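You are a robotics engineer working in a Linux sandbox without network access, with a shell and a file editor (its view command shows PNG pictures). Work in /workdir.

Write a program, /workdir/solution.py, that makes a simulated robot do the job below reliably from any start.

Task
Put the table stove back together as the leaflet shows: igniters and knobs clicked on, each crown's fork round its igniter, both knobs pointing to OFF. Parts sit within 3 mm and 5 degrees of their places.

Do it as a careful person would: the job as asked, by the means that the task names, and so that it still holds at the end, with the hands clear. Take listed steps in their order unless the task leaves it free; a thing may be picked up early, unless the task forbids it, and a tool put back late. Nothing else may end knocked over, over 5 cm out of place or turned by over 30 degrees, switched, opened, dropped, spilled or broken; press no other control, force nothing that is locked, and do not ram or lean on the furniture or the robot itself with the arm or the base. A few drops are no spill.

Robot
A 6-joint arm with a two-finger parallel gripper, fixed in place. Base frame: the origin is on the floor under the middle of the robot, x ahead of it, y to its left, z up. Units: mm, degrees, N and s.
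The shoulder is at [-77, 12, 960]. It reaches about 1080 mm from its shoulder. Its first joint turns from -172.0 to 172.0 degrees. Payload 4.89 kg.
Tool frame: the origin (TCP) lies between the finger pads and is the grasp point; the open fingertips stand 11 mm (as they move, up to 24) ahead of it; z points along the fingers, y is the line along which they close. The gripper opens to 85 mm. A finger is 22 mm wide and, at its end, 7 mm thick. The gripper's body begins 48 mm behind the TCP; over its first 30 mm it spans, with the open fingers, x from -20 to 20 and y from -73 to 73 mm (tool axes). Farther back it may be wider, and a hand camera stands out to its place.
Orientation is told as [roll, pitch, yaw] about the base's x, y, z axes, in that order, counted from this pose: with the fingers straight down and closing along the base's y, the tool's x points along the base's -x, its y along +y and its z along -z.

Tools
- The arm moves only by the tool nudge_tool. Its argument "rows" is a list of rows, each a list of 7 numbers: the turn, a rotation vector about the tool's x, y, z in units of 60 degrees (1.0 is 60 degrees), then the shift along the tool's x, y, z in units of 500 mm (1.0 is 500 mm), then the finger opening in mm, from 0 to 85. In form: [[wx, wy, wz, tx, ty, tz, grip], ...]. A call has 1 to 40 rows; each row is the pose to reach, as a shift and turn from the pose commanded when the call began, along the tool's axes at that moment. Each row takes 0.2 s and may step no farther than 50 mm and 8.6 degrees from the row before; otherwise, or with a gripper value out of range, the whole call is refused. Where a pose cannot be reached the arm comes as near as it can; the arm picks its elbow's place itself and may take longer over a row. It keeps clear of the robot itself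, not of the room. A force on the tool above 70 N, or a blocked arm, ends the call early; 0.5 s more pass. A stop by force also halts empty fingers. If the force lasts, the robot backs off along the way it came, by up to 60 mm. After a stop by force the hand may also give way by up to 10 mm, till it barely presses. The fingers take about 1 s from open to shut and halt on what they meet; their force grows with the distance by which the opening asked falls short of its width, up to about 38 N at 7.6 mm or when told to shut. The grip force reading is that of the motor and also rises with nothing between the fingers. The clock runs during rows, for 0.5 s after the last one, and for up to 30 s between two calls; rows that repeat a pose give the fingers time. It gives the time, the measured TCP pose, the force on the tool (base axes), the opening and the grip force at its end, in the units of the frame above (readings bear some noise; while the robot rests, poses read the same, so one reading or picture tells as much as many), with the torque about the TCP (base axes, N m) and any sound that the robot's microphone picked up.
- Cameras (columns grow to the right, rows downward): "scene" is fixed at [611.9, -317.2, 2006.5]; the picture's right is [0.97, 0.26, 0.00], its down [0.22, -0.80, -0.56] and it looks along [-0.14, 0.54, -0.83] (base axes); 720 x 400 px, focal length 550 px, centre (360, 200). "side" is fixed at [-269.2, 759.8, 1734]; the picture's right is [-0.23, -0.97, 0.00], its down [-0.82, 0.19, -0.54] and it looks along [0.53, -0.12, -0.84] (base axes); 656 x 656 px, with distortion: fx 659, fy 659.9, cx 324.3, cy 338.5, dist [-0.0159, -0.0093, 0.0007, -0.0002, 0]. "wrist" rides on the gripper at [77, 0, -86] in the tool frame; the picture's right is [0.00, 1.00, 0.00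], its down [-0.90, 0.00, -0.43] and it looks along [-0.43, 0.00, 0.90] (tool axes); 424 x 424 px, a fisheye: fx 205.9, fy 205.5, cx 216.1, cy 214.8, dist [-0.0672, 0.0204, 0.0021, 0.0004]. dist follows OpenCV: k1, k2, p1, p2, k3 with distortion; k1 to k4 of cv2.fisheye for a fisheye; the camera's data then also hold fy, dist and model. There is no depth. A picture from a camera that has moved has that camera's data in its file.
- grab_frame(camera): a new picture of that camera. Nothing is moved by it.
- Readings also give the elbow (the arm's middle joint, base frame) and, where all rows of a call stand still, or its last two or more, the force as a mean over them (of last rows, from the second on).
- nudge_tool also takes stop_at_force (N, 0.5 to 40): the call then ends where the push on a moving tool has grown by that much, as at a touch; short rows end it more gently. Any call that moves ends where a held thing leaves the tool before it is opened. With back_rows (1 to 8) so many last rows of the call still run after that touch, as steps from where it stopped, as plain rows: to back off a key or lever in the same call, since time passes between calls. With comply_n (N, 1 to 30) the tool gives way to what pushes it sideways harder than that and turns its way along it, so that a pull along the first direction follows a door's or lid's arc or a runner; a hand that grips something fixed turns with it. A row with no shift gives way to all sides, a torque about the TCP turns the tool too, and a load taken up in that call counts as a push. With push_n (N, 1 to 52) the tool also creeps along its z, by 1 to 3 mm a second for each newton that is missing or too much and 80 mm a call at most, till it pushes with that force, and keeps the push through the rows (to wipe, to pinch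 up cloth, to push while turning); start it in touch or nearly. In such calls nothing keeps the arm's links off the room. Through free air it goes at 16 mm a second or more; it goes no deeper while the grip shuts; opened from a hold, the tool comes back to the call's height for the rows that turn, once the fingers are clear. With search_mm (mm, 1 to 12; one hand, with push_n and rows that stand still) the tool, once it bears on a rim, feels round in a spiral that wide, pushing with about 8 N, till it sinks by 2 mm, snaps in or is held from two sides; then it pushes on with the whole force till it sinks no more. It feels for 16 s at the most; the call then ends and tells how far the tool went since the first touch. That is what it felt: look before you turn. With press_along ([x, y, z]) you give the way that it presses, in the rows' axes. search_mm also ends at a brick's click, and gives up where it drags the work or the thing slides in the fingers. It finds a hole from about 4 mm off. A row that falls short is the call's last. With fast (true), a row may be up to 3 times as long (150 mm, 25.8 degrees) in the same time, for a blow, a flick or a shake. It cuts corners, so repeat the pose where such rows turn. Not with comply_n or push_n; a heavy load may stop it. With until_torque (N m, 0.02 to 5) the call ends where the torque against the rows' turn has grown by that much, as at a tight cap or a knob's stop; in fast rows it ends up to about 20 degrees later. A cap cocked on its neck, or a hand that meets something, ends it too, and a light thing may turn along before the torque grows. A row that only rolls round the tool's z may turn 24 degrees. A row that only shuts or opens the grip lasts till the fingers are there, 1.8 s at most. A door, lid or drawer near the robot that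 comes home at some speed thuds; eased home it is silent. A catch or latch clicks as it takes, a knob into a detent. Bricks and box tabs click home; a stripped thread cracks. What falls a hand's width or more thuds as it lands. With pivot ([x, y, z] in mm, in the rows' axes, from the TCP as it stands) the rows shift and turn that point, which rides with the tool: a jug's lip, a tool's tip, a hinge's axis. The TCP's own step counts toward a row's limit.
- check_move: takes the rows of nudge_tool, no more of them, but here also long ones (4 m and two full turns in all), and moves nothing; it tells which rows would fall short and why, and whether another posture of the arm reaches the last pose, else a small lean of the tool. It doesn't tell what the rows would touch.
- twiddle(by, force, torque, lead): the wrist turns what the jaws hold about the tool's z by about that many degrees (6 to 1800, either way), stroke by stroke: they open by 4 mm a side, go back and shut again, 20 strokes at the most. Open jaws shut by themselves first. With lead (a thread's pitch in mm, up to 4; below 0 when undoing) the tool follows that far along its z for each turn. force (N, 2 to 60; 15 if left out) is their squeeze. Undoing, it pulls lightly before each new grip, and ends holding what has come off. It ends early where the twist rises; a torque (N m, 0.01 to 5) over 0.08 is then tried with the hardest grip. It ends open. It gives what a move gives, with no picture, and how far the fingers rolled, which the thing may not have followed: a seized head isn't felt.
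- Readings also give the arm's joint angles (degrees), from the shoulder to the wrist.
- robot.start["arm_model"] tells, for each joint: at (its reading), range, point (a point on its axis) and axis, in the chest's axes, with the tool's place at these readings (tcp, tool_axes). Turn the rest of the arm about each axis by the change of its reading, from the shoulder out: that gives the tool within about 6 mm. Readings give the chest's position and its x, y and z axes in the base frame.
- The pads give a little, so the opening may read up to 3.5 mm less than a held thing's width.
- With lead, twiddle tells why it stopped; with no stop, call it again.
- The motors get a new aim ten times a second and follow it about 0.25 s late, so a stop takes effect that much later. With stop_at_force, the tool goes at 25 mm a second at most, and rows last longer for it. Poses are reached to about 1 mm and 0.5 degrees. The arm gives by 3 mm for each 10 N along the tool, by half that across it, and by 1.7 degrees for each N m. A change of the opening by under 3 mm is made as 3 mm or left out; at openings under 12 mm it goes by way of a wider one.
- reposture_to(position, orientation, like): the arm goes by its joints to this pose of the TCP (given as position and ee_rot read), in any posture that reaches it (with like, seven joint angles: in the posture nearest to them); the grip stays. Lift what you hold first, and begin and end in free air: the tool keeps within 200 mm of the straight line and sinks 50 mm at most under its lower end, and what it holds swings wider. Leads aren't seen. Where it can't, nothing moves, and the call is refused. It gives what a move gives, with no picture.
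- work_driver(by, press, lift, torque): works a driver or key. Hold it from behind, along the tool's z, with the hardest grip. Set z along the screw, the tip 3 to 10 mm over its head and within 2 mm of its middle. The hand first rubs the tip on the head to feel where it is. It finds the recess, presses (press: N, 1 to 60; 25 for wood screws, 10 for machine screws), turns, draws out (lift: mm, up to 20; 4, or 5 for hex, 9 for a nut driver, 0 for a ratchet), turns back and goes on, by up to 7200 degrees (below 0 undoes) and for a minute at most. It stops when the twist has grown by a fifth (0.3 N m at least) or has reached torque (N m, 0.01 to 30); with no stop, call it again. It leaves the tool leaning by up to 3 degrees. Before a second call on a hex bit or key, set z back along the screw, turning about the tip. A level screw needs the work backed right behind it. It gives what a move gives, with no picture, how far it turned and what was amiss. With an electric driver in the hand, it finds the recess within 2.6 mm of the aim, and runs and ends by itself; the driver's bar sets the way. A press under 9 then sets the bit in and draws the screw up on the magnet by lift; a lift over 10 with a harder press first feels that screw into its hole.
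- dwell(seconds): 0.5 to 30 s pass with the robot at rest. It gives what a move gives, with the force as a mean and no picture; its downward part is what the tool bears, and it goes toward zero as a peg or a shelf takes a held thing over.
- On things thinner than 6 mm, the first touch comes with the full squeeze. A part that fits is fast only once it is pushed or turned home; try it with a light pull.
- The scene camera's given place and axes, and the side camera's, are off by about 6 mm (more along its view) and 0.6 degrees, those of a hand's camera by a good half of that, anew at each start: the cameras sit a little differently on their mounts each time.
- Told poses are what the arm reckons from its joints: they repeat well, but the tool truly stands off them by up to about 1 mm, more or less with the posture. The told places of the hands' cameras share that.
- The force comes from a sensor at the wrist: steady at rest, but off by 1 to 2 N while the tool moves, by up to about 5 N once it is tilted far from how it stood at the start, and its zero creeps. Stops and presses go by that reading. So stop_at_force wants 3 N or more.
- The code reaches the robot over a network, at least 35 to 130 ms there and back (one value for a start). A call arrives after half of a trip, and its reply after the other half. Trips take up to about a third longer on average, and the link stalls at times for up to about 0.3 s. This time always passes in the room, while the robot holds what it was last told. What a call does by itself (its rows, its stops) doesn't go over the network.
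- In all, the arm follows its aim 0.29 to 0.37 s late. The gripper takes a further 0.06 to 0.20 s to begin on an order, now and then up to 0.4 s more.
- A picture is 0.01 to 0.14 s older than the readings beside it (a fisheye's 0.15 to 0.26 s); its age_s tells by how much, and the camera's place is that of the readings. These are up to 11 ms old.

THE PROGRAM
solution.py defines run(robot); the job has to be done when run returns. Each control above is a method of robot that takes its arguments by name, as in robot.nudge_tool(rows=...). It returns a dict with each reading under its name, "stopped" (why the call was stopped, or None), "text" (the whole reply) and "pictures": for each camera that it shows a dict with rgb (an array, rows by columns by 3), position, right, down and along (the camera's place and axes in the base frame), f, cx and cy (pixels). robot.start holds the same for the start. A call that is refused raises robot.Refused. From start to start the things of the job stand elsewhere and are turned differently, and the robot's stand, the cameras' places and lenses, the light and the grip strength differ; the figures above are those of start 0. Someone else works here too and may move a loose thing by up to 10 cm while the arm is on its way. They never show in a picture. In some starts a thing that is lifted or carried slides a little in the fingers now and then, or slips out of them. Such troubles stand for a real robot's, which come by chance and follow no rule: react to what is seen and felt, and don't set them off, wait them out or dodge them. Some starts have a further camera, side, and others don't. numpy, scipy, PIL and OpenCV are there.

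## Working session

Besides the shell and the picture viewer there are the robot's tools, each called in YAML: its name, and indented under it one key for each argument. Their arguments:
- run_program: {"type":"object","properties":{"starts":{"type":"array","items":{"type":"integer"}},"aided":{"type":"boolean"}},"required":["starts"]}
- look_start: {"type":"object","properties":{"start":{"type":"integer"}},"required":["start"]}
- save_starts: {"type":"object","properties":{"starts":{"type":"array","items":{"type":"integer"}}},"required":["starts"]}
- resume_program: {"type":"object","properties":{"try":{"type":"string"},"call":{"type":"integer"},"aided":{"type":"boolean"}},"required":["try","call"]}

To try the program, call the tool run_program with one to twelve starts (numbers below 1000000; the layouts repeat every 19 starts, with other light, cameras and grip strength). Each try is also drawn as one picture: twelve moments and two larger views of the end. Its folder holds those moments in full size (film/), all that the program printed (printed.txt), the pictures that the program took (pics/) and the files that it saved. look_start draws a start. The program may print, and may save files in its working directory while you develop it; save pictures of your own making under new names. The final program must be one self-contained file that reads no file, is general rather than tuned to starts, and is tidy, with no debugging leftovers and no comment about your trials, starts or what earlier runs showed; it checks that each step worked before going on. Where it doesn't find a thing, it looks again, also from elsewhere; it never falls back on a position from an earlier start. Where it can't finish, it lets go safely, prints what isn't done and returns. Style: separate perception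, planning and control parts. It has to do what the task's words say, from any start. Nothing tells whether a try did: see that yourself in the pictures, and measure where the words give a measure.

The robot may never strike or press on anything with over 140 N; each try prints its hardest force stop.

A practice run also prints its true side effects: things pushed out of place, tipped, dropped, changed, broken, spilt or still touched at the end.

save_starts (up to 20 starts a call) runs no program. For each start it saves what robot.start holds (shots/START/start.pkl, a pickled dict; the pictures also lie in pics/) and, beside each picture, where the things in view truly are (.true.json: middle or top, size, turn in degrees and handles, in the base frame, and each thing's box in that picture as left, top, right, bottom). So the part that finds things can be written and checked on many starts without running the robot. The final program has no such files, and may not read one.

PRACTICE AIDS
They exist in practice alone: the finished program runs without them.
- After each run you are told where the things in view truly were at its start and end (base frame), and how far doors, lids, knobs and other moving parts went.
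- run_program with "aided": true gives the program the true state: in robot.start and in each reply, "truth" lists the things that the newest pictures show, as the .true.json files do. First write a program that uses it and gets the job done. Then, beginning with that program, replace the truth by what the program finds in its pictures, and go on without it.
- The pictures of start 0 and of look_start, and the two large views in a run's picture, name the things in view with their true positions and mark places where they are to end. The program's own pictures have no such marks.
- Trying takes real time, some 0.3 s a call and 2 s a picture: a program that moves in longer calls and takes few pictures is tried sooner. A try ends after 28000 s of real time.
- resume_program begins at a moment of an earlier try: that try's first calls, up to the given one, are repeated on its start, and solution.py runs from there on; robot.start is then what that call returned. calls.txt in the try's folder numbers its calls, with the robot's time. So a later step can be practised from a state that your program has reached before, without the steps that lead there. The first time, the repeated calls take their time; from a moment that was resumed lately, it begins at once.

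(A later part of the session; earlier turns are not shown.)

View /workdir/tmp/sc0.png

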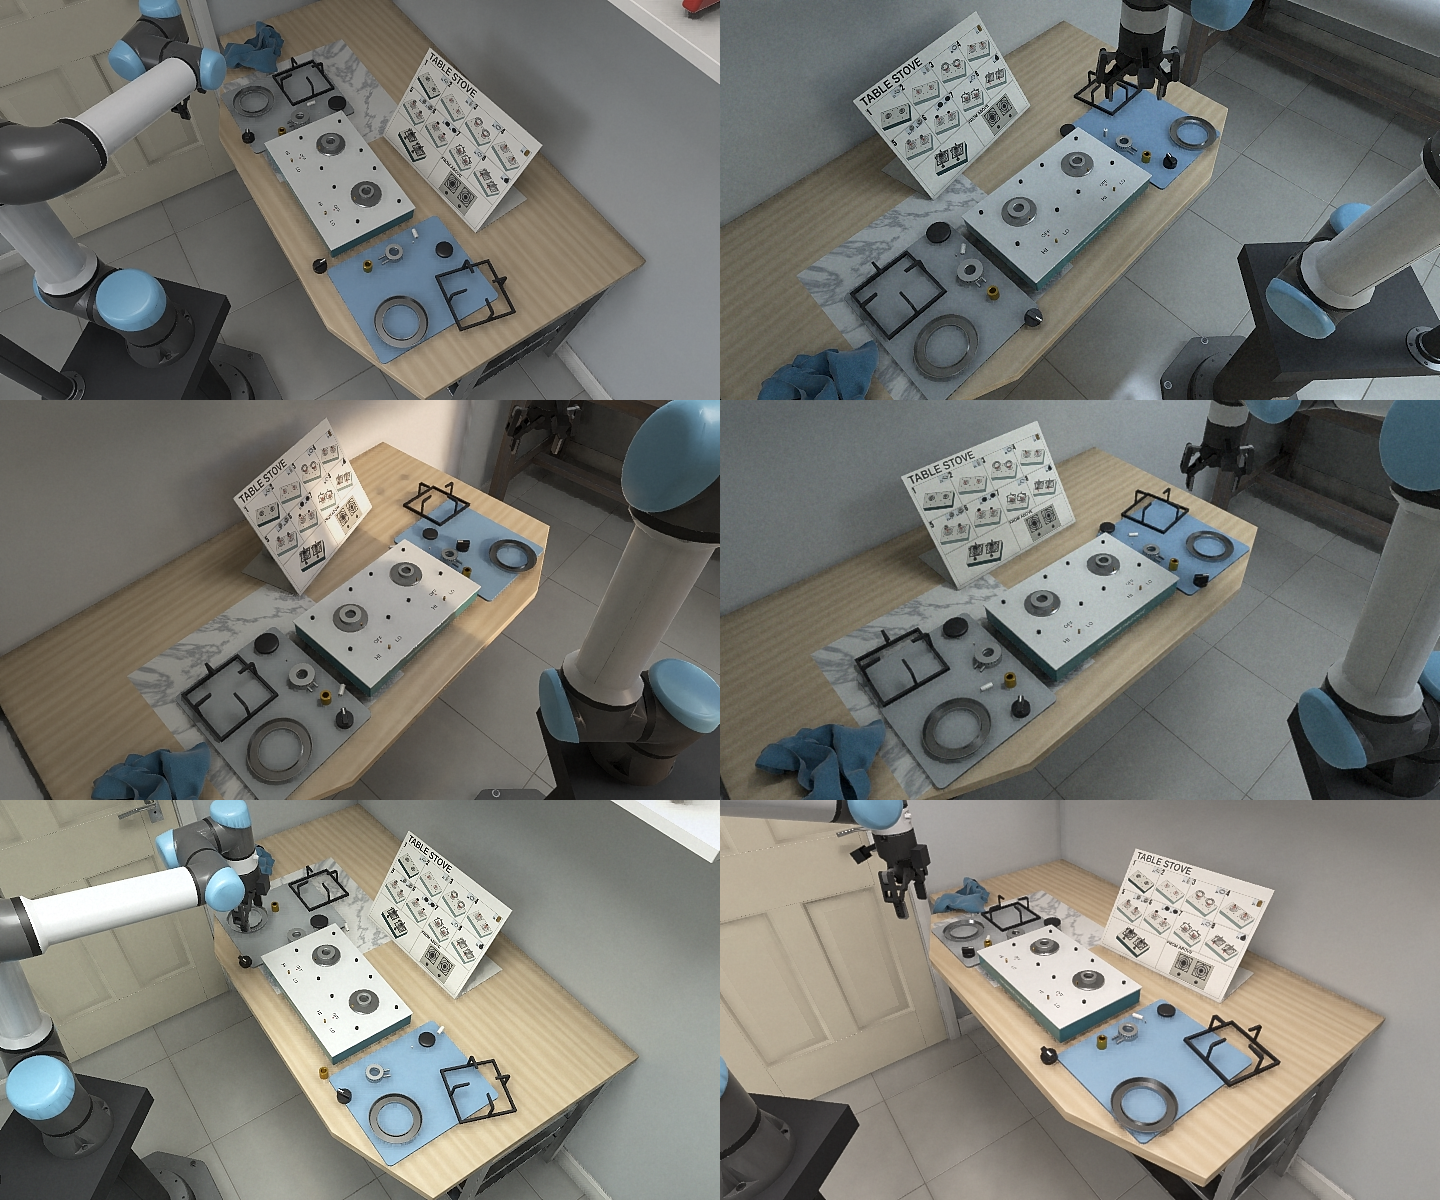

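View /workdir/tmp/sc6.png

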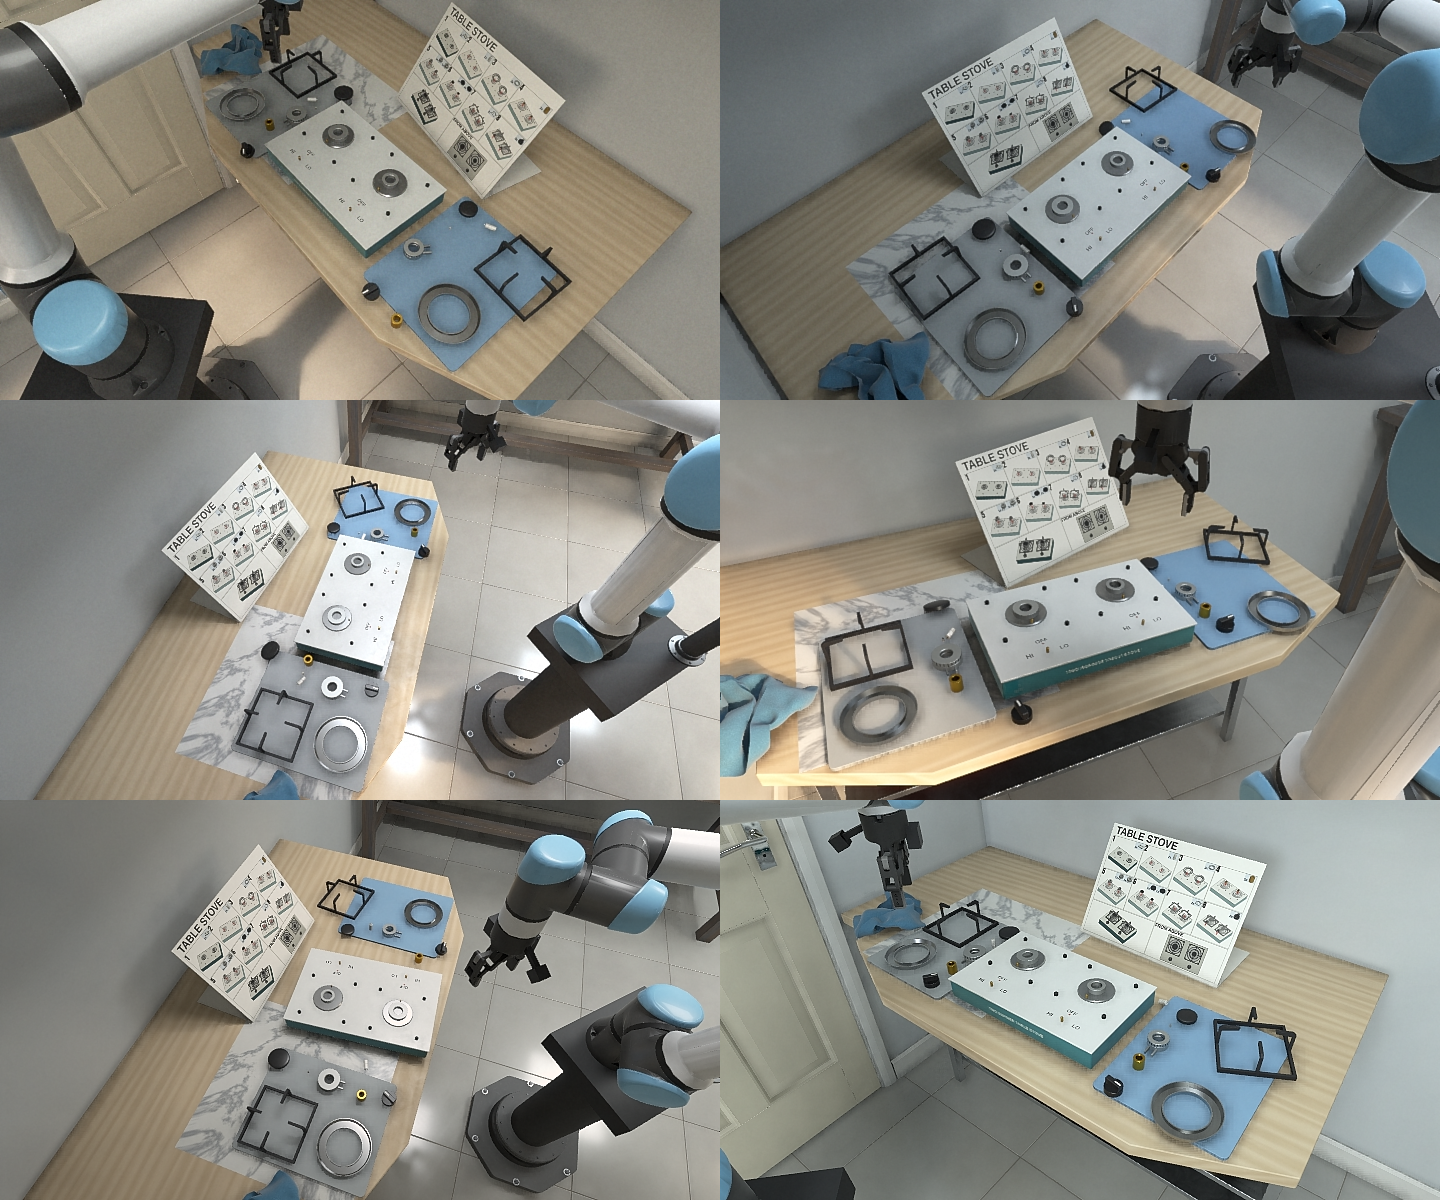

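View /workdir/tmp/sc12.png

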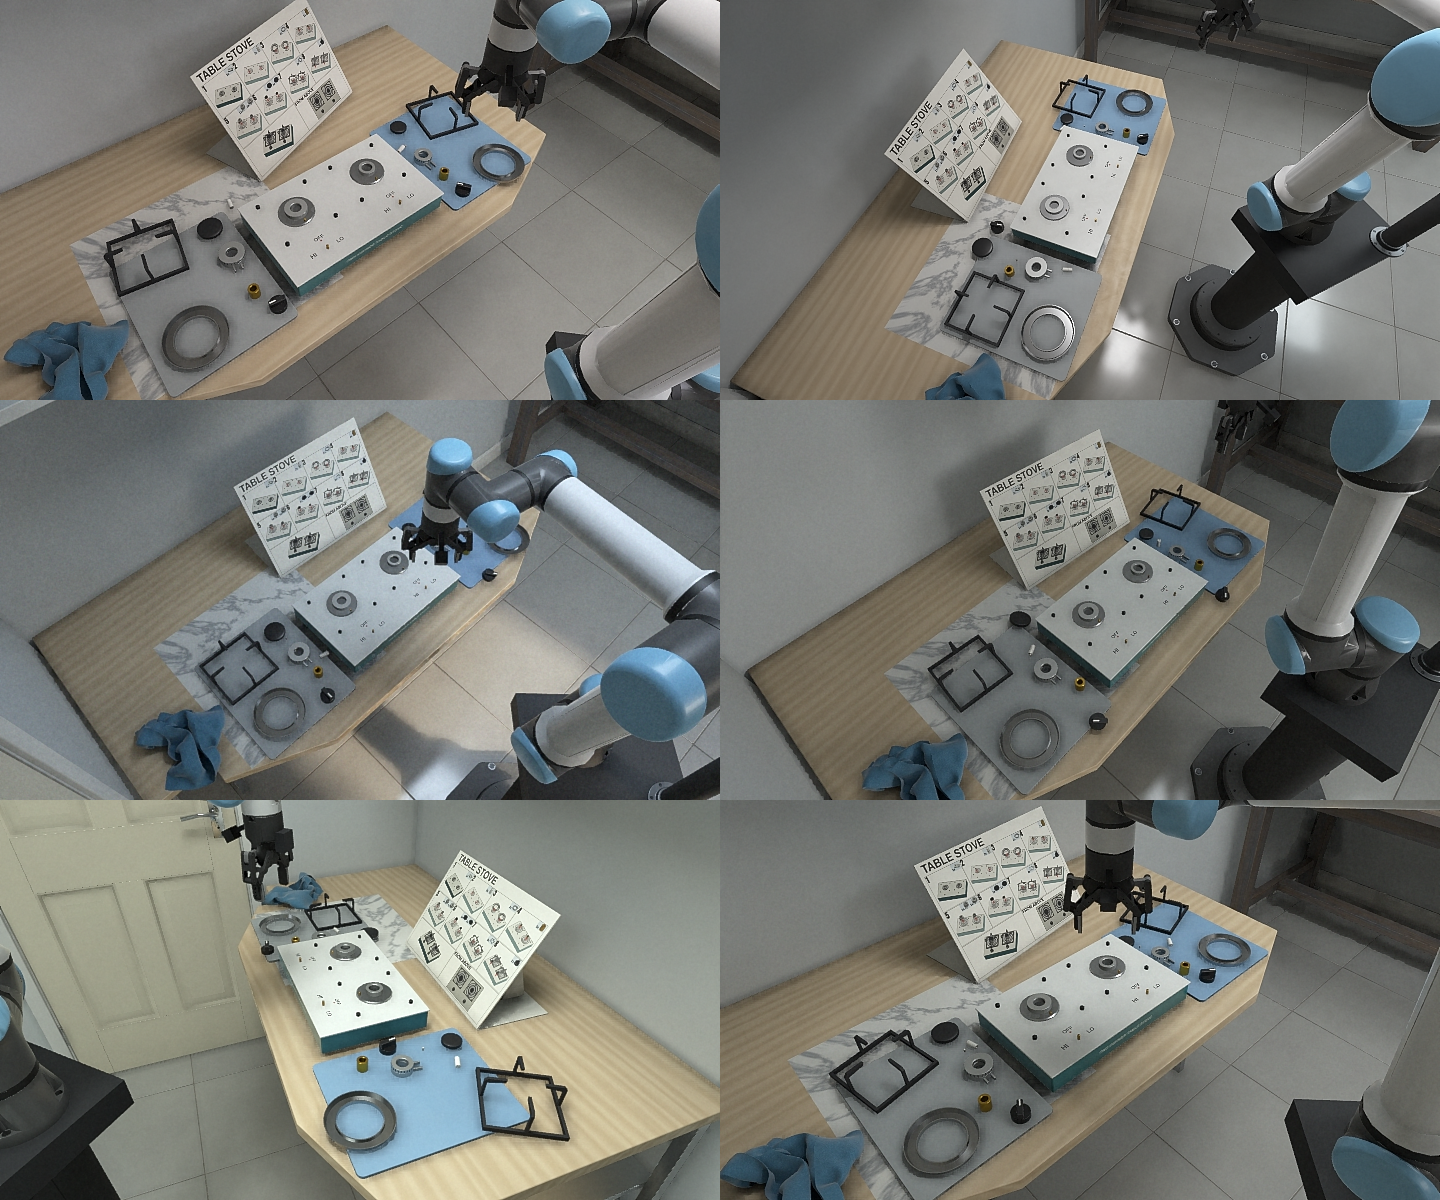

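```bash
cd /workdir; mkdir -p dev; cat > dev/base.py <<'EOF'
import numpy as np, cv2, json, pickle, time
from scipy.spatial.transform import Rotation as Rot, Slerp
R0=np.diag([-1.,1,-1])
def unit(v): 
    v=np.asarray(v,float); return v/np.linalg.norm(v,axis=-1,keepdims=True)
def rot_of(e): return Rot.from_euler('xyz',e,degrees=True).as_matrix()@R0
def eul_of(R): return Rot.from_matrix(R@R0).as_euler('xyz',degrees=True)
def Rz(a): return Rot.from_euler('z',a,degrees=True).as_matrix()
def Ry(a): return Rot.from_euler('y',a,degrees=True).as_matrix()
def Rx(a): return Rot.from_euler('x',a,degrees=True).as_matrix()
def down(yaw,tilt=0): return Rz(yaw)@R0@Ry(tilt)
class Cam:
    def __init__(s,d):
        s.p=np.array(d['position'],float); s.R=np.array([d['right'],d['down'],d['along']],float).T
        u,_,vt=np.linalg.svd(s.R); s.R=u@vt
        s.fx=d['f']; s.fy=d.get('fy',d['f']); s.cx=d['cx']; s.cy=d['cy']; s.model=d.get('model'); s.k=np.array(d.get('dist',[0]*5),float)
        s.rgb=d.get('rgb')
    def project(s,P):
        q=(np.asarray(P,float)-s.p)@s.R
        x,y,z=q[...,0],q[...,1],q[...,2]
        k=s.k
        if s.model=='fisheye':
            r=np.hypot(x,y)+1e-12; t=np.arctan2(r,z); t2=t*t
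            g=t*(1+t2*(k[0]+t2*(k[1]+t2*(k[2]+t2*k[3]))))/r
            a,b=x*g,y*g
        else:
            a,b=x/z,y/z; r2=a*a+b*b; g=1+r2*(k[0]+r2*(k[1]+r2*k[4]))
            a,b=a*g+2*k[2]*a*b+k[3]*(r2+2*a*a), b*g+k[2]*(r2+2*b*b)+2*k[3]*a*b
        return np.stack([a*s.fx+s.cx,b*s.fy+s.cy],-1)
    def ray(s,uv):
        uv=np.asarray(uv,float); a=(uv[...,0]-s.cx)/s.fx; b=(uv[...,1]-s.cy)/s.fy; k=s.k
        if s.model=='fisheye':
            r=np.hypot(a,b)+1e-12; t=r.copy()
            for _ in range(10):
                t2=t*t; t=r/(1+t2*(k[0]+t2*(k[1]+t2*(k[2]+t2*k[3]))))
            d=np.stack([a/r*np.sin(t),b/r*np.sin(t),np.cos(t)],-1)
        else:
            x,y=a.copy(),b.copy()
            for _ in range(8):
                r2=x*x+y*y; g=1+r2*(k[0]+r2*(k[1]+r2*k[4]))
                x,y=(a-2*k[2]*x*y-k[3]*(r2+2*x*x))/g,(b-k[2]*(r2+2*y*y)-2*k[3]*x*y)/g
            d=unit(np.stack([x,y,np.ones_like(x)],-1))
        return d@s.R.T
    def hit(s,uv,z):
        d=s.ray(uv); return s.p+d*((z-s.p[2])/d[...,2])[...,None]
def load(path):
    d=json.load(open(path+'.json')); d['rgb']=cv2.imread(path+'.png')[...,::-1].copy(); return Cam(d)
def tri(cs,uvs):
    A=np.zeros((3,3));b=np.zeros(3)
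    for c,uv in zip(cs,uvs):
        d=c.ray(uv); M=np.eye(3)-np.outer(d,d); A+=M;b+=M@c.p
    return np.linalg.solve(A,b)
def plane_view(c,o,ex,ey,w,h,s):
    u,v=np.meshgrid(np.arange(int(w*s))/s,np.arange(int(h*s))/s)
    m=c.project(np.asarray(o)+u[...,None]*np.asarray(ex)+v[...,None]*np.asarray(ey)).astype(np.float32)
    return cv2.remap(c.rgb,m[...,0],m[...,1],cv2.INTER_CUBIC)
def save(n,rgb): cv2.imwrite(n,np.ascontiguousarray(rgb[...,::-1]) if rgb.ndim==3 else rgb)
class Arm:
    def __init__(s,robot):
        s.r=robot; s.last=robot.start; s.sync(); s.grip=85
    def sync(s):
        s.p=np.array(s.last['position'],float); s.R=rot_of(s.last['ee_rot'])
    def rows(s,poses):
        return [list(Rot.from_matrix(s.R.T@R).as_rotvec(degrees=True)/60)+list(s.R.T@(p-s.p)/500)+[g] for p,R,g in poses]
    def go(s,p,R=None,g=None,step=45,astep=8,hold=0,verbose=True,**kw):
        p=np.array(p,float); R=s.R if R is None else R; g=s.grip if g is None else g; s.grip=g
        rv=Rot.from_matrix(s.R.T@R).as_rotvec(degrees=True)
        n=int(max(1,np.ceil(np.linalg.norm(p-s.p)/step),np.ceil(np.linalg.norm(rv)/astep)))
        poses=[(s.p+(p-s.p)*i/n,s.R@Rot.from_rotvec(rv*i/n,degrees=True).as_matrix(),g) for i in range(1,n+1)]+[(p,R,g)]*hold
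        while poses:
            ch,poses=poses[:40],poses[40:]
            s.last=s.r.nudge_tool(rows=[[float(x) for x in r] for r in s.rows(ch)],**kw)
            s.p,s.R=ch[-1][:2]
            if verbose: print('GO',np.round(p,1),np.round(eul_of(R),1),g,kw,'->',s.last['text'].replace('\n',' | '),list(s.last.get('pictures',{})))
            if s.last['stopped']: s.sync(); break
        return s.last
    def cam_at(s,cp,R,**kw):
        return s.go(np.asarray(cp)-R@np.array([77,0,-86.]),R,**kw)
EOF
cd dev; python3 -c "
from base import *
a=load('../shots/0/pics/000_scene'); b=load('../shots/0/pics/000_side')
for u,v in [((430,47.7),(135.5,204)),((542.3,145.1),(272.5,57.5)),((475.7,232.3),(341.5,188)),((382.9,135.7),(237,334))]: print(tri([a,b],[u,v]))
for s in range(19):
    st=pickle.load(open(f'../shots/{s}/start.pkl','rb')); print(s,st['position'],st['joint angles'],st['chest position'],st['pictures']['side']['position'])
"

```

```text
[492.95020565 875.56907621 997.56576731]
[814.87094122 604.89883654 996.73778778]
[719.4753522  490.91407667 733.90420119]
[400.27474794 761.26594874 732.31120679]
0 [-30.7, 504.7, 1025.5] [85.0, 2.7, 0.0, 104.7, 107.6, 90.0, 84.9] [-0.1, 0.1, 959.9] [-269.2  759.8 1734. ]
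1 [308.9, 389.4, 1115.6] [40.6, -6.6, 0.0, 100.2, 93.6, 90.1, 40.6] [-0.1, 0.2, 960.1] [ 599.5 -147.1 1649.6]
2 [626.8, 116.4, 1093.2] [-1.8, 9.9, 0.0, 86.5, 96.4, 90.0, -1.8] [-0.1, -0.1, 960.0] [ 914.6 -241.7 2018. ]
3 [568.1, 268.5, 1022.0] [14.4, 11.3, 0.0, 95.4, 106.7, 90.0, 14.3] [0.0, 0.0, 960.1] [1428.1   83.3 1791.5]
4 [346.5, 500.2, 1065.2] [46.8, 10.2, 0.0, 90.2, 100.4, 90.0, 46.7] [-0.1, -0.0, 960.0] [1472.2   -9.5 1849.4]
5 [190.2, 470.6, 1035.5] [58.6, -1.1, 0.0, 106.9, 105.9, 90.0, 58.6] [0.1, 0.0, 960.1] [ 788.7 -933.1 1792.4]
6 [277.4, 558.4, 1108.2] [55.8, 12.6, 0.0, 81.0, 93.6, 90.0, 55.8] [-0.2, 0.0, 960.1] [1165.4 -103.1 1936.6]
7 [533.3, 122.2, 1023.3] [-1.4, -0.4, 0.0, 108.2, 107.7, 90.0, -1.4] [-0.1, -0.0, 959.9] [ 995.1   51.6 1659.9]
8 [564.4, 140.8, 1075.0] [0.8, 2.8, 0.0, 97.1, 99.8, 90.0, 0.8] [-0.0, -0.0, 959.9] [ 681.9 -108.3 1720.5]
9 [321.9, 390.8, 1106.5] [39.6, -5.3, 0.0, 100.4, 95.1, 90.0, 39.6] [-0.1, 0.1, 959.9] [ 866.7  -26.3 1713.9]
10 [268.7, 341.7, 1076.6] [39.0, -15.2, 0.0, 112.8, 97.6, 90.0, 39.0] [-0.0, 0.1, 960.1] [ 634.6  -32.  1718.9]
11 [261.8, 529.6, 1056.8] [55.5, 9.2, 0.0, 92.6, 101.7, 90.1, 55.5] [0.2, 0.0, 960.0] [ 990.3 -900.8 1901.1]
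12 [435.0, 293.1, 1085.2] [21.7, -4.2, 0.0, 102.6, 98.3, 90.0, 21.7] [0.1, -0.0, 960.0] [ 893.1 -154.3 1520.7]
13 [501.2, 73.1, 1100.5] [-8.0, -8.6, 0.0, 104.1, 95.6, 90.0, -8.0] [0.1, -0.0, 960.1] [ 643.4  -93.2 1703.9]
14 [338.5, 347.0, 1107.7] [33.7, -9.0, 0.0, 103.4, 94.4, 90.0, 33.7] [0.0, -0.1, 960.0] [ 654.6 -214.  1761.1]
15 [573.9, -268.8, 1050.2] [-40.9, 11.1, 0.0, 91.5, 102.5, 90.1, -40.9] [0.0, -0.0, 959.9] [ 660.1 -784.4 1949.8]
16 [274.2, 512.2, 1046.4] [53.3, 7.8, 0.0, 95.8, 103.7, 90.0, 53.3] [0.1, 0.1, 959.8] [  55.6 1185.1 1679.6]
17 [330.7, 468.8, 1039.9] [45.6, 6.2, 0.0, 98.6, 104.7, 90.0, 45.5] [0.0, -0.2, 960.0] [ 758.6 -255.  1535.7]
18 [69.5, 515.2, 1100.8] [73.9, 1.0, 0.0, 95.2, 96.2, 90.0, 73.9] [-0.0, -0.0, 960.1] [ 582.1 -403.2 1912. ]
```

```bash
cd /workdir; cat > dev/e1.py <<'EOF'
def run(robot):
    a=Arm(robot)
    TL=np.array([493,875.6,997.]); ex=unit([321,-270.5,0]); h=np.array([ex[1],-ex[0],0]); ey=h*0.5+np.array([0,0,-0.866]); n=h*0.866+np.array([0,0,.5])
    yaw=np.degrees(np.arctan2(-h[1],-h[0]))
    a.go([250,500,1080],down(yaw))
    R=down(yaw,30)
    print(R)
    if R[:,2]@h>0: R=down(yaw,-30)
    a.cam_at(TL+210*ex+150*ey+300*n,R)
    for v,us in ((55,(55,160,260,365)),(140,(365,260,160,55)),(215,(105,300))):
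        for u in us:
            a.cam_at(TL+u*ex+v*ey+(150 if v<200 else 165)*n,R,hold=2)
    a.go([317,543,1000],down(45),hold=2)
    a.go([317-60,543-60,900],down(45),hold=2)
    for c in ([250,640],[415,475],[190,555],[335,410]):
        for yw in (45,-45,135):
            R=down(yw); 
            a.go([c[0],c[1],845],R,hold=2)
    a.go([317,543,900],down(45),hold=2)
    for c in ([514,359],[562,438],[465,310],[345,286],[644,410],[578,191],[741,309]):
        for yw in (45,-45):
            a.go([c[0],c[1],840],down(yw),hold=2)
EOF
cat dev/base.py dev/e1.py > solution.py
```

```text
(no output)
```

run_program:
  starts: [0]
  aided: true

```text
start 0: the program ran to its end; ended at 126 s after 41 calls; force stops 0; side effects: none; picture: runs/002_start0/film.png
truly, at the start (base frame, mm): table stove middle [317.0, 543.0, 778.0], turned -45.0 degrees; drip ring middle [-26.0, 780.0, 754.0], turned -45.0 degrees; mixer tube middle [106.0, 676.0, 761.0], turned 9.0 degrees; large burner crown middle [134.0, 742.0, 758.0], turned -45.0 degrees; large burner cap middle [230.0, 838.0, 756.0], turned -45.0 degrees; pan support middle [96.0, 902.0, 777.0], turned -45.0 degrees; drip ring middle [578.0, 191.0, 754.0], turned -128.0 degrees; mixer tube middle [465.0, 310.0, 761.0], turned -45.0 degrees; small burner crown middle [514.0, 359.0, 758.0], turned -45.0 degrees; small burner cap middle [644.0, 410.0, 756.0], turned 135.0 degrees; pan support middle [741.0, 309.0, 776.0], turned -56.0 degrees; igniter middle [151.0, 822.0, 753.0], turned 41.0 degrees; stove knob middle [12.0, 637.0, 761.0], turned 21.0 degrees; igniter middle [562.0, 438.0, 753.0], turned -52.0 degrees; stove knob middle [345.0, 286.0, 753.0], turned -41.0 degrees; grey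 drying board middle [73.0, 808.0, 748.0], turned -45.0 degrees
truly, at the end (base frame, mm): table stove middle [317.0, 543.0, 778.0], turned -45.0 degrees; drip ring middle [-26.0, 780.0, 754.0], turned -45.0 degrees; mixer tube middle [106.0, 676.0, 761.0], turned 9.0 degrees; large burner crown middle [134.0, 742.0, 758.0], turned -45.0 degrees; large burner cap middle [230.0, 838.0, 756.0], turned -45.0 degrees; pan support middle [96.0, 902.0, 777.0], turned -45.0 degrees; drip ring middle [578.0, 191.0, 754.0], turned -128.0 degrees; mixer tube middle [465.0, 310.0, 761.0], turned -45.0 degrees; small burner crown middle [514.0, 359.0, 758.0], turned -45.0 degrees; small burner cap middle [644.0, 410.0, 756.0], turned 135.0 degrees; pan support middle [741.0, 309.0, 776.0], turned -56.0 degrees; igniter middle [151.0, 822.0, 753.0], turned 41.0 degrees; stove knob middle [12.0, 637.0, 761.0], turned 21.0 degrees; igniter middle [562.0, 438.0, 753.0], turned -52.0 degrees; stove knob middle [345.0, 286.0, 753.0], turned -41.0 degrees; blue drying board middle [582.0, 299.0, 748.0], turned -45.0 degrees
0. -45.] 85 {} -> t: 112.1 | position: [644.3, 410.2, 840.9] | ee_rot: [0.1, -0.1, -44.9] | force: [-1.0, 0.1, -0.1] | mean force: [-0.76, -0.02, -0.12] | moment: [-0.01, -0.15, 0.0] | grip_width: 85.2 | finger_force: 0.2 | joint angles: [24.3, 39.1, 0.0, 82.8, 122.1, 90.0, 69.1] | elbow: [300.9, 117.1, 1290.0] | joints allow a turn about the tool's z of: [100.0, -240.0] | chest position: [-0.1, 0.1, 959.9] | chest axes: [[1.0, 0.0, 0.0], [0.0, 1.0, 0.0], [0.0, 0.0, 1.0]] []
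GO [578. 191. 840.] [ 0.  0. 45.] 85 {} -> t: 115.5 | position: [578.1, 190.9, 840.5] | ee_rot: [-0.2, -0.1, 44.8] | force: [-0.2, 0.0, -0.4] | mean force: [-0.23, -0.31, -0.12] | moment: [0.0, -0.02, 0.03] | grip_width: 85.2 | finger_force: 0.0 | joint angles: [6.2, 21.3, 0.0, 113.0, 134.5, 90.1, -38.6] | elbow: [213.1, 23.9, 1355.9] | joints allow a turn about the tool's z of: [210.0, -130.0] | chest position: [-0.1, 0.1, 959.9] | chest axes: [[1.0, 0.0, 0.0], [0.0, 1.0, 0.0], [0.0, 0.0, 1.0]] []
GO [578. 191. 840.] [  0.   0. -45.] 85 {} -> t: 119.0 | position: [578.2, 190.9, 840.3] | ee_rot: [-0.2, -0.1, -45.0] | force: [-0.1, -0.4, 0.1] | mean force: [-0.08, -0.09, -0.01] | moment: [0.06, -0.03, 0.02] | grip_width: 85.2 | finger_force: 0.1 | joint angles: [6.3, 21.4, 0.0, 112.8, 134.2, 90.2, 51.3] | elbow: [213.1, 23.9, 1355.9] | joints allow a turn about the tool's z of: [120.0, -220.0] | chest position: [-0.1, 0.1, 959.9] | chest axes: [[1.0, 0.0, 0.0], [0.0, 1.0, 0.0], [0.0, 0.0, 1.0]] []
GO [741. 309. 840.] [ 0.  0. 45.] 85 {} -> t: 122.5 | position: [741.1, 309.1, 840.7] | ee_rot: [0.0, 0.2, 44.7] | force: [-0.6, 0.0, 0.1] | mean force: [-0.27, 0.08, -0.03] | moment: [-0.01, -0.09, 0.01] | grip_width: 85.2 | finger_force: 0.1 | joint angles: [14.1, 43.3, 0.0, 75.1, 118.2, 90.1, -30.6] | elbow: [340.8, 77.9, 1269.0] | joints allow a turn about the tool's z of: [200.0, -140.0] | chest position: [-0.1, 0.1, 959.9] | chest axes: [[1.0, 0.0, 0.0], [0.0, 1.0, 0.0], [0.0, 0.0, 1.0]] []
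GO [741. 309. 840.] [  0.   0. -45.] 85 {} -> t: 126.0 | position: [740.9, 309.1, 840.4] | ee_rot: [0.0, 0.2, -45.1] | force: [-0.5, 0.2, 0.2] | mean force: [-0.33, -0.03, -0.03] | moment: [-0.03, -0.09, 0.02] | grip_width: 85.2 | finger_force: 0.0 | joint angles: [14.0, 43.3, 0.0, 75.2, 118.4, 89.8, 59.1] | elbow: [341.0, 77.0, 1269.0] | joints allow a turn about the tool's z of: [110.0, -230.0] | chest position: [-0.1, 0.1, 959.9] | chest axes: [[1.0, 0.0, 0.0], [0.0, 1.0, 0.0], [0.0, 0.0, 1.0]] []
```

```bash
cd /workdir; ls -R runs | head -50; head -c 3000 runs/002_start0/printed.txt; head -5 runs/002_start0/calls.txt | cut -c1-400
python3 - <<'EOF'
s=open('dev/base.py').read()
s=s.replace("        return s.last\n    def cam_at","        if pic: s.look()\n        return s.last\n    def look(s,c='wrist'):\n        r=s.r.grab_frame(camera=c); return Cam(r['pictures'][c])\n    def cam_at").replace("verbose=True,**kw","verbose=True,pic=False,**kw")
s=s.replace("s.last['text'].replace('\\n',' | '),list(s.last.get('pictures',{})))","brief(s.last))")
s=s.replace("class Arm:","""def brief(r):
    return ' | '.join(l for l in r['text'].split('\\n') if not l.startswith(('chest','elbow','joint')))
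class Arm:""")
open('dev/base.py','w').write(s)
s=open('dev/e1.py').read().replace("hold=2","pic=True")
open('dev/e1.py','w').write(s)
EOF
cat dev/base.py dev/e1.py > solution.py
```

```text
runs:
002_start0

runs/002_start0:
calls.txt
film
film.png
pics
printed.txt
solution.py

runs/002_start0/film:
00_0s.png
01_12s.png
02_24s.png
03_31s.png
04_44s.png
05_57s.png
06_69s.png
07_81s.png
08_95s.png
09_102s.png
10_116s.png
11_126s.png

runs/002_start0/pics:
000_scene.json
000_scene.png
000_side.json
000_side.png
000_wrist.json
000_wrist.png
GO [ 250.  500. 1080.] [ 0.   0.  49.9] 85 {} -> t: 2.1 | position: [251.2, 499.7, 1080.1] | ee_rot: [0.3, -0.2, 50.1] | force: [-0.6, 0.0, -0.6] | moment: [0.01, -0.14, -0.01] | grip_width: 85.2 | finger_force: 0.1 | joint angles: [54.5, 4.0, 0.0, 95.1, 99.3, 89.7, 4.4] | elbow: [72.2, 27.9, 1383.9] | joints allow a turn about the tool's z of: [170.0, -180.0] | chest position: [-0.0, 0.1, 959.9] | chest axes: [[1.0, -0.0001, -0.0001], [0.0001, 1.0, 0.0], [0.0001, 0.0, 1.0]] []
[[-0.55806024 -0.76469494 -0.32219623]
 [-0.66224524  0.64439246 -0.38234747]
 [ 0.5         0.         -0.8660254 ]]
GO [508.5 568.1 981.1] [  0.  -30.   49.9] 85 {} -> t: 4.3 | position: [508.8, 567.9, 981.3] | ee_rot: [0.2, -30.0, 49.6] | force: [-0.5, 1.3, 0.3] | moment: [-0.19, -0.11, -0.09] | grip_width: 85.2 | finger_force: 0.1 | joint angles: [39.2, 23.4, 0.0, 98.7, 151.6, 84.7, -9.0] | elbow: [186.0, 112.0, 1350.2] | joints allow a turn about the tool's z of: [180.0, -160.0] | chest position: [-0.1, 0.1, 959.9] | chest axes: [[1.0, 0.0, 0.0], [0.0, 1.0, 0.0], [0.0, 0.0, 1.0]] []
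GO [504.3 803.7 988.4] [  0.  -30.   49.9] 85 {} -> t: 6.6 | position: [504.6, 803.8, 988.7] | ee_rot: [0.0, -30.1, 49.7] | force: [-0.7, 0.5, 0.0] | mean force: [-0.13, 1.62, 0.1] | moment: [-0.03, -0.11, -0.04] | grip_width: 85.2 | finger_force: 0.1 | joint angles: [53.1, 49.0, 0.0, 54.4, 133.4, 91.7, 3.0] | elbow: [246.9, 261.0, 1238.9] | joints allow a turn about the tool's z of: [170.0, -170.0] | chest position: [-0.1, 0.1, 959.9] | chest axes: [[1.0, 0.0, 0.0], [0.0, 1.0, 0.0], [0.0, 0.0, 1.0]] []
GO [584.6 736.  988.4] [  0.  -30.   49.9] 85 {} -> t: 8.3 | position: [584.7, 736.0, 988.7] | ee_rot: [0.0, -30.1, 49.7] | force: [-0.3, 0.2, -0.5] | mean force: [-0.25, 0.55, -0.27] | moment: [0.02, -0.07, -0.02] | grip_width: 85.2 | finger_force: 0.0 | joint angles: [45.4, 46.3, 0.0, 59.3, 135.6, 87.8, -3.7] | elbow: [270.9, 224.1, 1254.0] | joints allow a turn about the tool's z of: [180.0, -170.0] | chest position: [-0.1, 0.1, 959.9] | chest axes: [[1.0, -0.0001, 0.0], [0.0001, 1.0, 0.0], [0.0, 0.0, 1.0]] []
GO [661.1 671.6 988.4] [  0.  -30.   49.9] 85 {} -> t: 10.0 | position: [661.6, 671.8, 989.4] | ee_rot: [0.0, -30.1, 49.7] | force: [-0.6, 1.0, -0.7] | mean force: [-0.17, 0.73, -0.42] | moment: [-0.09, -0.14, -0.05] | grip_width: 85.2 | finger_force: 0.0 | joint angles: [38.0, 45.8, 0.0, 60.0, 135.4, 84.2, -10.1] | elbow: [296.1, 192.9, 1256.1] | joints allow a turn about the tool's z of: [180.0, -160.0] | chest position: [-0.1, 0.1, 959.9] | chest axes: [[1.0, -0.0001, 0.0], [0.0001, 1.0, 0.0], [0.0, 0.0, 1.0]] []
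GO [741.4 603.9 988.4] [  0.  -30.   49.9] 85 {} -> t: 11.6 | position: [741.8, 604.0, 989.2] | ee_rot: [0.0, -30.1, 49.7] | force: [-0.3, 1.1, -0.1] | mean force: [0.13, 0.65, -0.24] | moment: [-0.11, -0.06, -0.05] | grip_width: 85.2 | finger_force: 0.0 | joint angles: [30.5, 47.3, 0.0, 57.2, 133.1, 80.5, -16.7] | elbow: [325.0, 164.9, 1247.9] | joints allow a turn abo1 2.1 s nudge_tool
2 4.3 s nudge_tool
3 6.6 s nudge_tool
4 8.3 s nudge_tool
5 10.0 s nudge_tool
```

run_program:
  starts: [0]
  aided: true

```text
start 0: the program ran to its end; ended at 82 s after 80 calls; force stops 0; side effects: none; picture: runs/003_start0/film.png
truly, at the start (base frame, mm): table stove middle [317.0, 543.0, 778.0], turned -45.0 degrees; drip ring middle [-26.0, 780.0, 754.0], turned -45.0 degrees; mixer tube middle [106.0, 676.0, 761.0], turned 9.0 degrees; large burner crown middle [134.0, 742.0, 758.0], turned -45.0 degrees; large burner cap middle [230.0, 838.0, 756.0], turned -45.0 degrees; pan support middle [96.0, 902.0, 777.0], turned -45.0 degrees; drip ring middle [578.0, 191.0, 754.0], turned -128.0 degrees; mixer tube middle [465.0, 310.0, 761.0], turned -45.0 degrees; small burner crown middle [514.0, 359.0, 758.0], turned -45.0 degrees; small burner cap middle [644.0, 410.0, 756.0], turned 135.0 degrees; pan support middle [741.0, 309.0, 776.0], turned -56.0 degrees; igniter middle [151.0, 822.0, 753.0], turned 41.0 degrees; stove knob middle [12.0, 637.0, 761.0], turned 21.0 degrees; igniter middle [562.0, 438.0, 753.0], turned -52.0 degrees; stove knob middle [345.0, 286.0, 753.0], turned -41.0 degrees; grey drying board middle [73.0, 808.0, 748.0], turned -45.0 degrees
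truly, at the end (base frame, mm): table stove middle [317.0, 543.0, 778.0], turned -45.0 degrees; drip ring middle [-26.0, 780.0, 754.0], turned -45.0 degrees; mixer tube middle [106.0, 676.0, 761.0], turned 9.0 degrees; large burner crown middle [134.0, 742.0, 758.0], turned -45.0 degrees; large burner cap middle [230.0, 838.0, 756.0], turned -45.0 degrees; pan support middle [96.0, 902.0, 777.0], turned -45.0 degrees; drip ring middle [578.0, 191.0, 754.0], turned -128.0 degrees; mixer tube middle [465.0, 310.0, 761.0], turned -45.0 degrees; small burner crown middle [514.0, 359.0, 758.0], turned -45.0 degrees; small burner cap middle [644.0, 410.0, 756.0], turned 135.0 degrees; pan support middle [741.0, 309.0, 776.0], turned -56.0 degrees; igniter middle [151.0, 822.0, 753.0], turned 41.0 degrees; stove knob middle [12.0, 637.0, 761.0], turned 21.0 degrees; igniter middle [562.0, 438.0, 753.0], turned -52.0 degrees; stove knob middle [345.0, 286.0, 753.0], turned -41.0 degrees; blue drying board middle [582.0, 299.0, 748.0], turned -45.0 degrees
14.6] | force: [-0.5, 0.4, -0.3] | moment: [-0.06, -0.08, 0.02] | grip_width: 85.2 | finger_force: 0.0
GO [465. 310. 840.] [ 0.  0. 45.] 85 {} -> t: 53.2 | position: [191.5, 665.6, 846.4] | ee_rot: [0.0, 2.0, -24.7] | force: [-0.1, -0.1, -0.1] | moment: [0.04, 0.0, 0.03] | grip_width: 85.2 | finger_force: 0.0
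GO [465. 310. 840.] [  0.   0. -45.] 85 {} -> t: 56.3 | position: [192.0, 664.8, 846.7] | ee_rot: [-2.2, 0.4, -108.9] | force: [-0.3, 0.0, 0.1] | moment: [0.01, -0.07, 0.03] | grip_width: 85.2 | finger_force: 0.0 | out of reach, approached as far as the arm can: row 12 (row 12: joint 6 at its end (1 is at the shoulder); short by 1.0 mm and 6.0 degrees)
GO [345. 286. 840.] [ 0.  0. 45.] 85 {} -> t: 59.5 | position: [117.4, 762.5, 850.2] | ee_rot: [0.3, 2.2, -18.9] | force: [-0.3, 0.1, -0.2] | moment: [0.02, -0.07, 0.03] | grip_width: 85.2 | finger_force: 0.1
GO [345. 286. 840.] [  0.   0. -45.] 85 {} -> t: 62.6 | position: [119.1, 761.8, 850.7] | ee_rot: [-2.4, 0.7, -100.5] | force: [-0.7, 0.2, 0.0] | moment: [-0.02, -0.08, 0.02] | grip_width: 85.2 | finger_force: 0.1 | out of reach, approached as far as the arm can: row 12 (row 12: joint 6 at its end (1 is at the shoulder); short by 1.0 mm and 8.0 degrees)
GO [644. 410. 840.] [ 0.  0. 45.] 85 {} -> t: 66.6 | position: [388.9, 585.8, 837.1] | ee_rot: [0.3, 2.4, -10.7] | force: [-1.2, 0.4, 0.1] | moment: [-0.05, -0.21, 0.0] | grip_width: 85.2 | finger_force: 0.1
GO [644. 410. 840.] [  0.   0. -45.] 85 {} -> t: 69.7 | position: [388.9, 585.8, 837.2] | ee_rot: [-2.2, 0.7, -100.6] | force: [-0.1, 0.0, 0.0] | moment: [0.01, -0.03, 0.03] | grip_width: 85.2 | finger_force: 0.1
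GO [578. 191. 840.] [ 0.  0. 45.] 85 {} -> t: 73.0 | position: [171.2, 516.0, 843.9] | ee_rot: [0.6, 2.4, -10.3] | force: [-0.3, 0.1, 0.1] | moment: [0.01, -0.05, 0.02] | grip_width: 85.2 | finger_force: 0.0
GO [578. 191. 840.] [  0.   0. -45.] 85 {} -> t: 76.1 | position: [171.5, 516.0, 843.8] | ee_rot: [-2.6, 0.6, -100.7] | force: [-0.3, 0.0, -0.3] | moment: [-0.01, -0.05, -0.02] | grip_width: 85.2 | finger_force: 0.0
GO [741. 309. 840.] [ 0.  0. 45.] 85 {} -> t: 79.2 | position: [360.8, 448.8, 835.8] | ee_rot: [0.6, 2.4, -10.4] | force: [-0.2, 0.1, -0.2] | moment: [-0.01, -0.07, 0.01] | grip_width: 85.2 | finger_force: 0.0
GO [741. 309. 840.] [  0.   0. -45.] 85 {} -> t: 82.3 | position: [360.8, 448.6, 835.7] | ee_rot: [-2.1, 0.5, -100.7] | force: [-0.2, 0.0, 0.2] | moment: [-0.02, -0.03, 0.01] | grip_width: 85.2 | finger_force: 0.1
```

```bash
cd /workdir; grep -n "reach" runs/003_start0/printed.txt | cut -c1-400 | head -3; ls runs/003_start0/pics | head -40 | tr '\n' ' '; cd dev; cat > leaf.py <<'EOF'
from base import *
import glob
fs=sorted(glob.glob('../runs/003_start0/pics/*_wrist.png'))[1:11]
TL=np.array([493,875.6,997.]); ex=unit([321,-270.5,0]); h=np.array([ex[1],-ex[0],0]); ey=h*0.5+np.array([0,0,-0.866])
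uv=[(u,v) for v,us in ((55,(55,160,260,365)),(140,(365,260,160,55)),(215,(105,300))) for u in us]
ims=[]
for f,(u,v) in zip(fs,uv):
    c=load(f[:-4]); ims.append(plane_view(c,TL+(u-70)*ex+(v-40)*ey,ex,ey,140,120,5))
save('../tmp/l1.png',np.vstack([np.hstack(ims[:2]),np.hstack(ims[2:4])]))
save('../tmp/l2.png',np.vstack([np.hstack([ims[7],ims[6]]),np.hstack([ims[5],ims[4]])]))
save('../tmp/l3.png',np.hstack(ims[8:10]))
EOF
python3 leaf.py
```

```text
20:GO [250. 640. 845.] [  0.   0. 135.] 85 {} -> t: 32.8 | position: [252.5, 638.8, 845.7] | ee_rot: [-0.5, 0.1, -113.6] | force: [-0.7, 0.0, 0.2] | moment: [-0.01, -0.1, 0.03] | grip_width: 85.2 | finger_force: 0.1 | out of reach, approached as far as the arm can: row 10 (row 10: joint 6 at its end (1 is at the shoulder); short by 2.0 mm and 9.0 degrees)
21:GO [415. 475. 845.] [ 0.  0. 45.] 85 {} -> t: 33.7 | position: [254.4, 639.3, 844.8] | ee_rot: [-0.5, 0.0, -114.1] | force: [-0.8, -0.1, 0.2] | moment: [0.03, -0.12, 0.02] | grip_width: 85.2 | finger_force: 0.0 | out of reach, approached as far as the arm can: row 1 (row 1: joint 6 at its end (1 is at the shoulder); short by 18.0 mm and 7.0 degrees)
22:GO [415. 475. 845.] [  0.   0. -45.] 85 {} -> t: 34.6 | position: [254.4, 639.4, 845.0] | ee_rot: [-0.5, 0.1, -114.0] | force: [-0.7, 0.0, 0.0] | moment: [0.01, -0.11, 0.02] | grip_width: 85.2 | finger_force: 0.0 | out of reach, approached as far as the arm can: row 1 (row 1: joint 6 at its end (1 is at the shoulder); short by 1.0 mm and 7.0 degrees)
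000_scene.json 000_scene.png 000_side.json 000_side.png 000_wrist.json 000_wrist.png 005_wrist.json 005_wrist.png 007_wrist.json 007_wrist.png 009_wrist.json 009_wrist.png 011_wrist.json 011_wrist.png 014_wrist.json 014_wrist.png 016_wrist.json 016_wrist.png 018_wrist.json 018_wrist.png 021_wrist.json 021_wrist.png 023_wrist.json 023_wrist.png 025_wrist.json 025_wrist.png 028_wrist.json 028_wrist.png 030_wrist.json 030_wrist.png 032_wrist.json 032_wrist.png 035_wrist.json 035_wrist.png 037_wrist.json 037_wrist.png 039_wrist.json 039_wrist.png 041_wrist.json 041_wrist.png 
```

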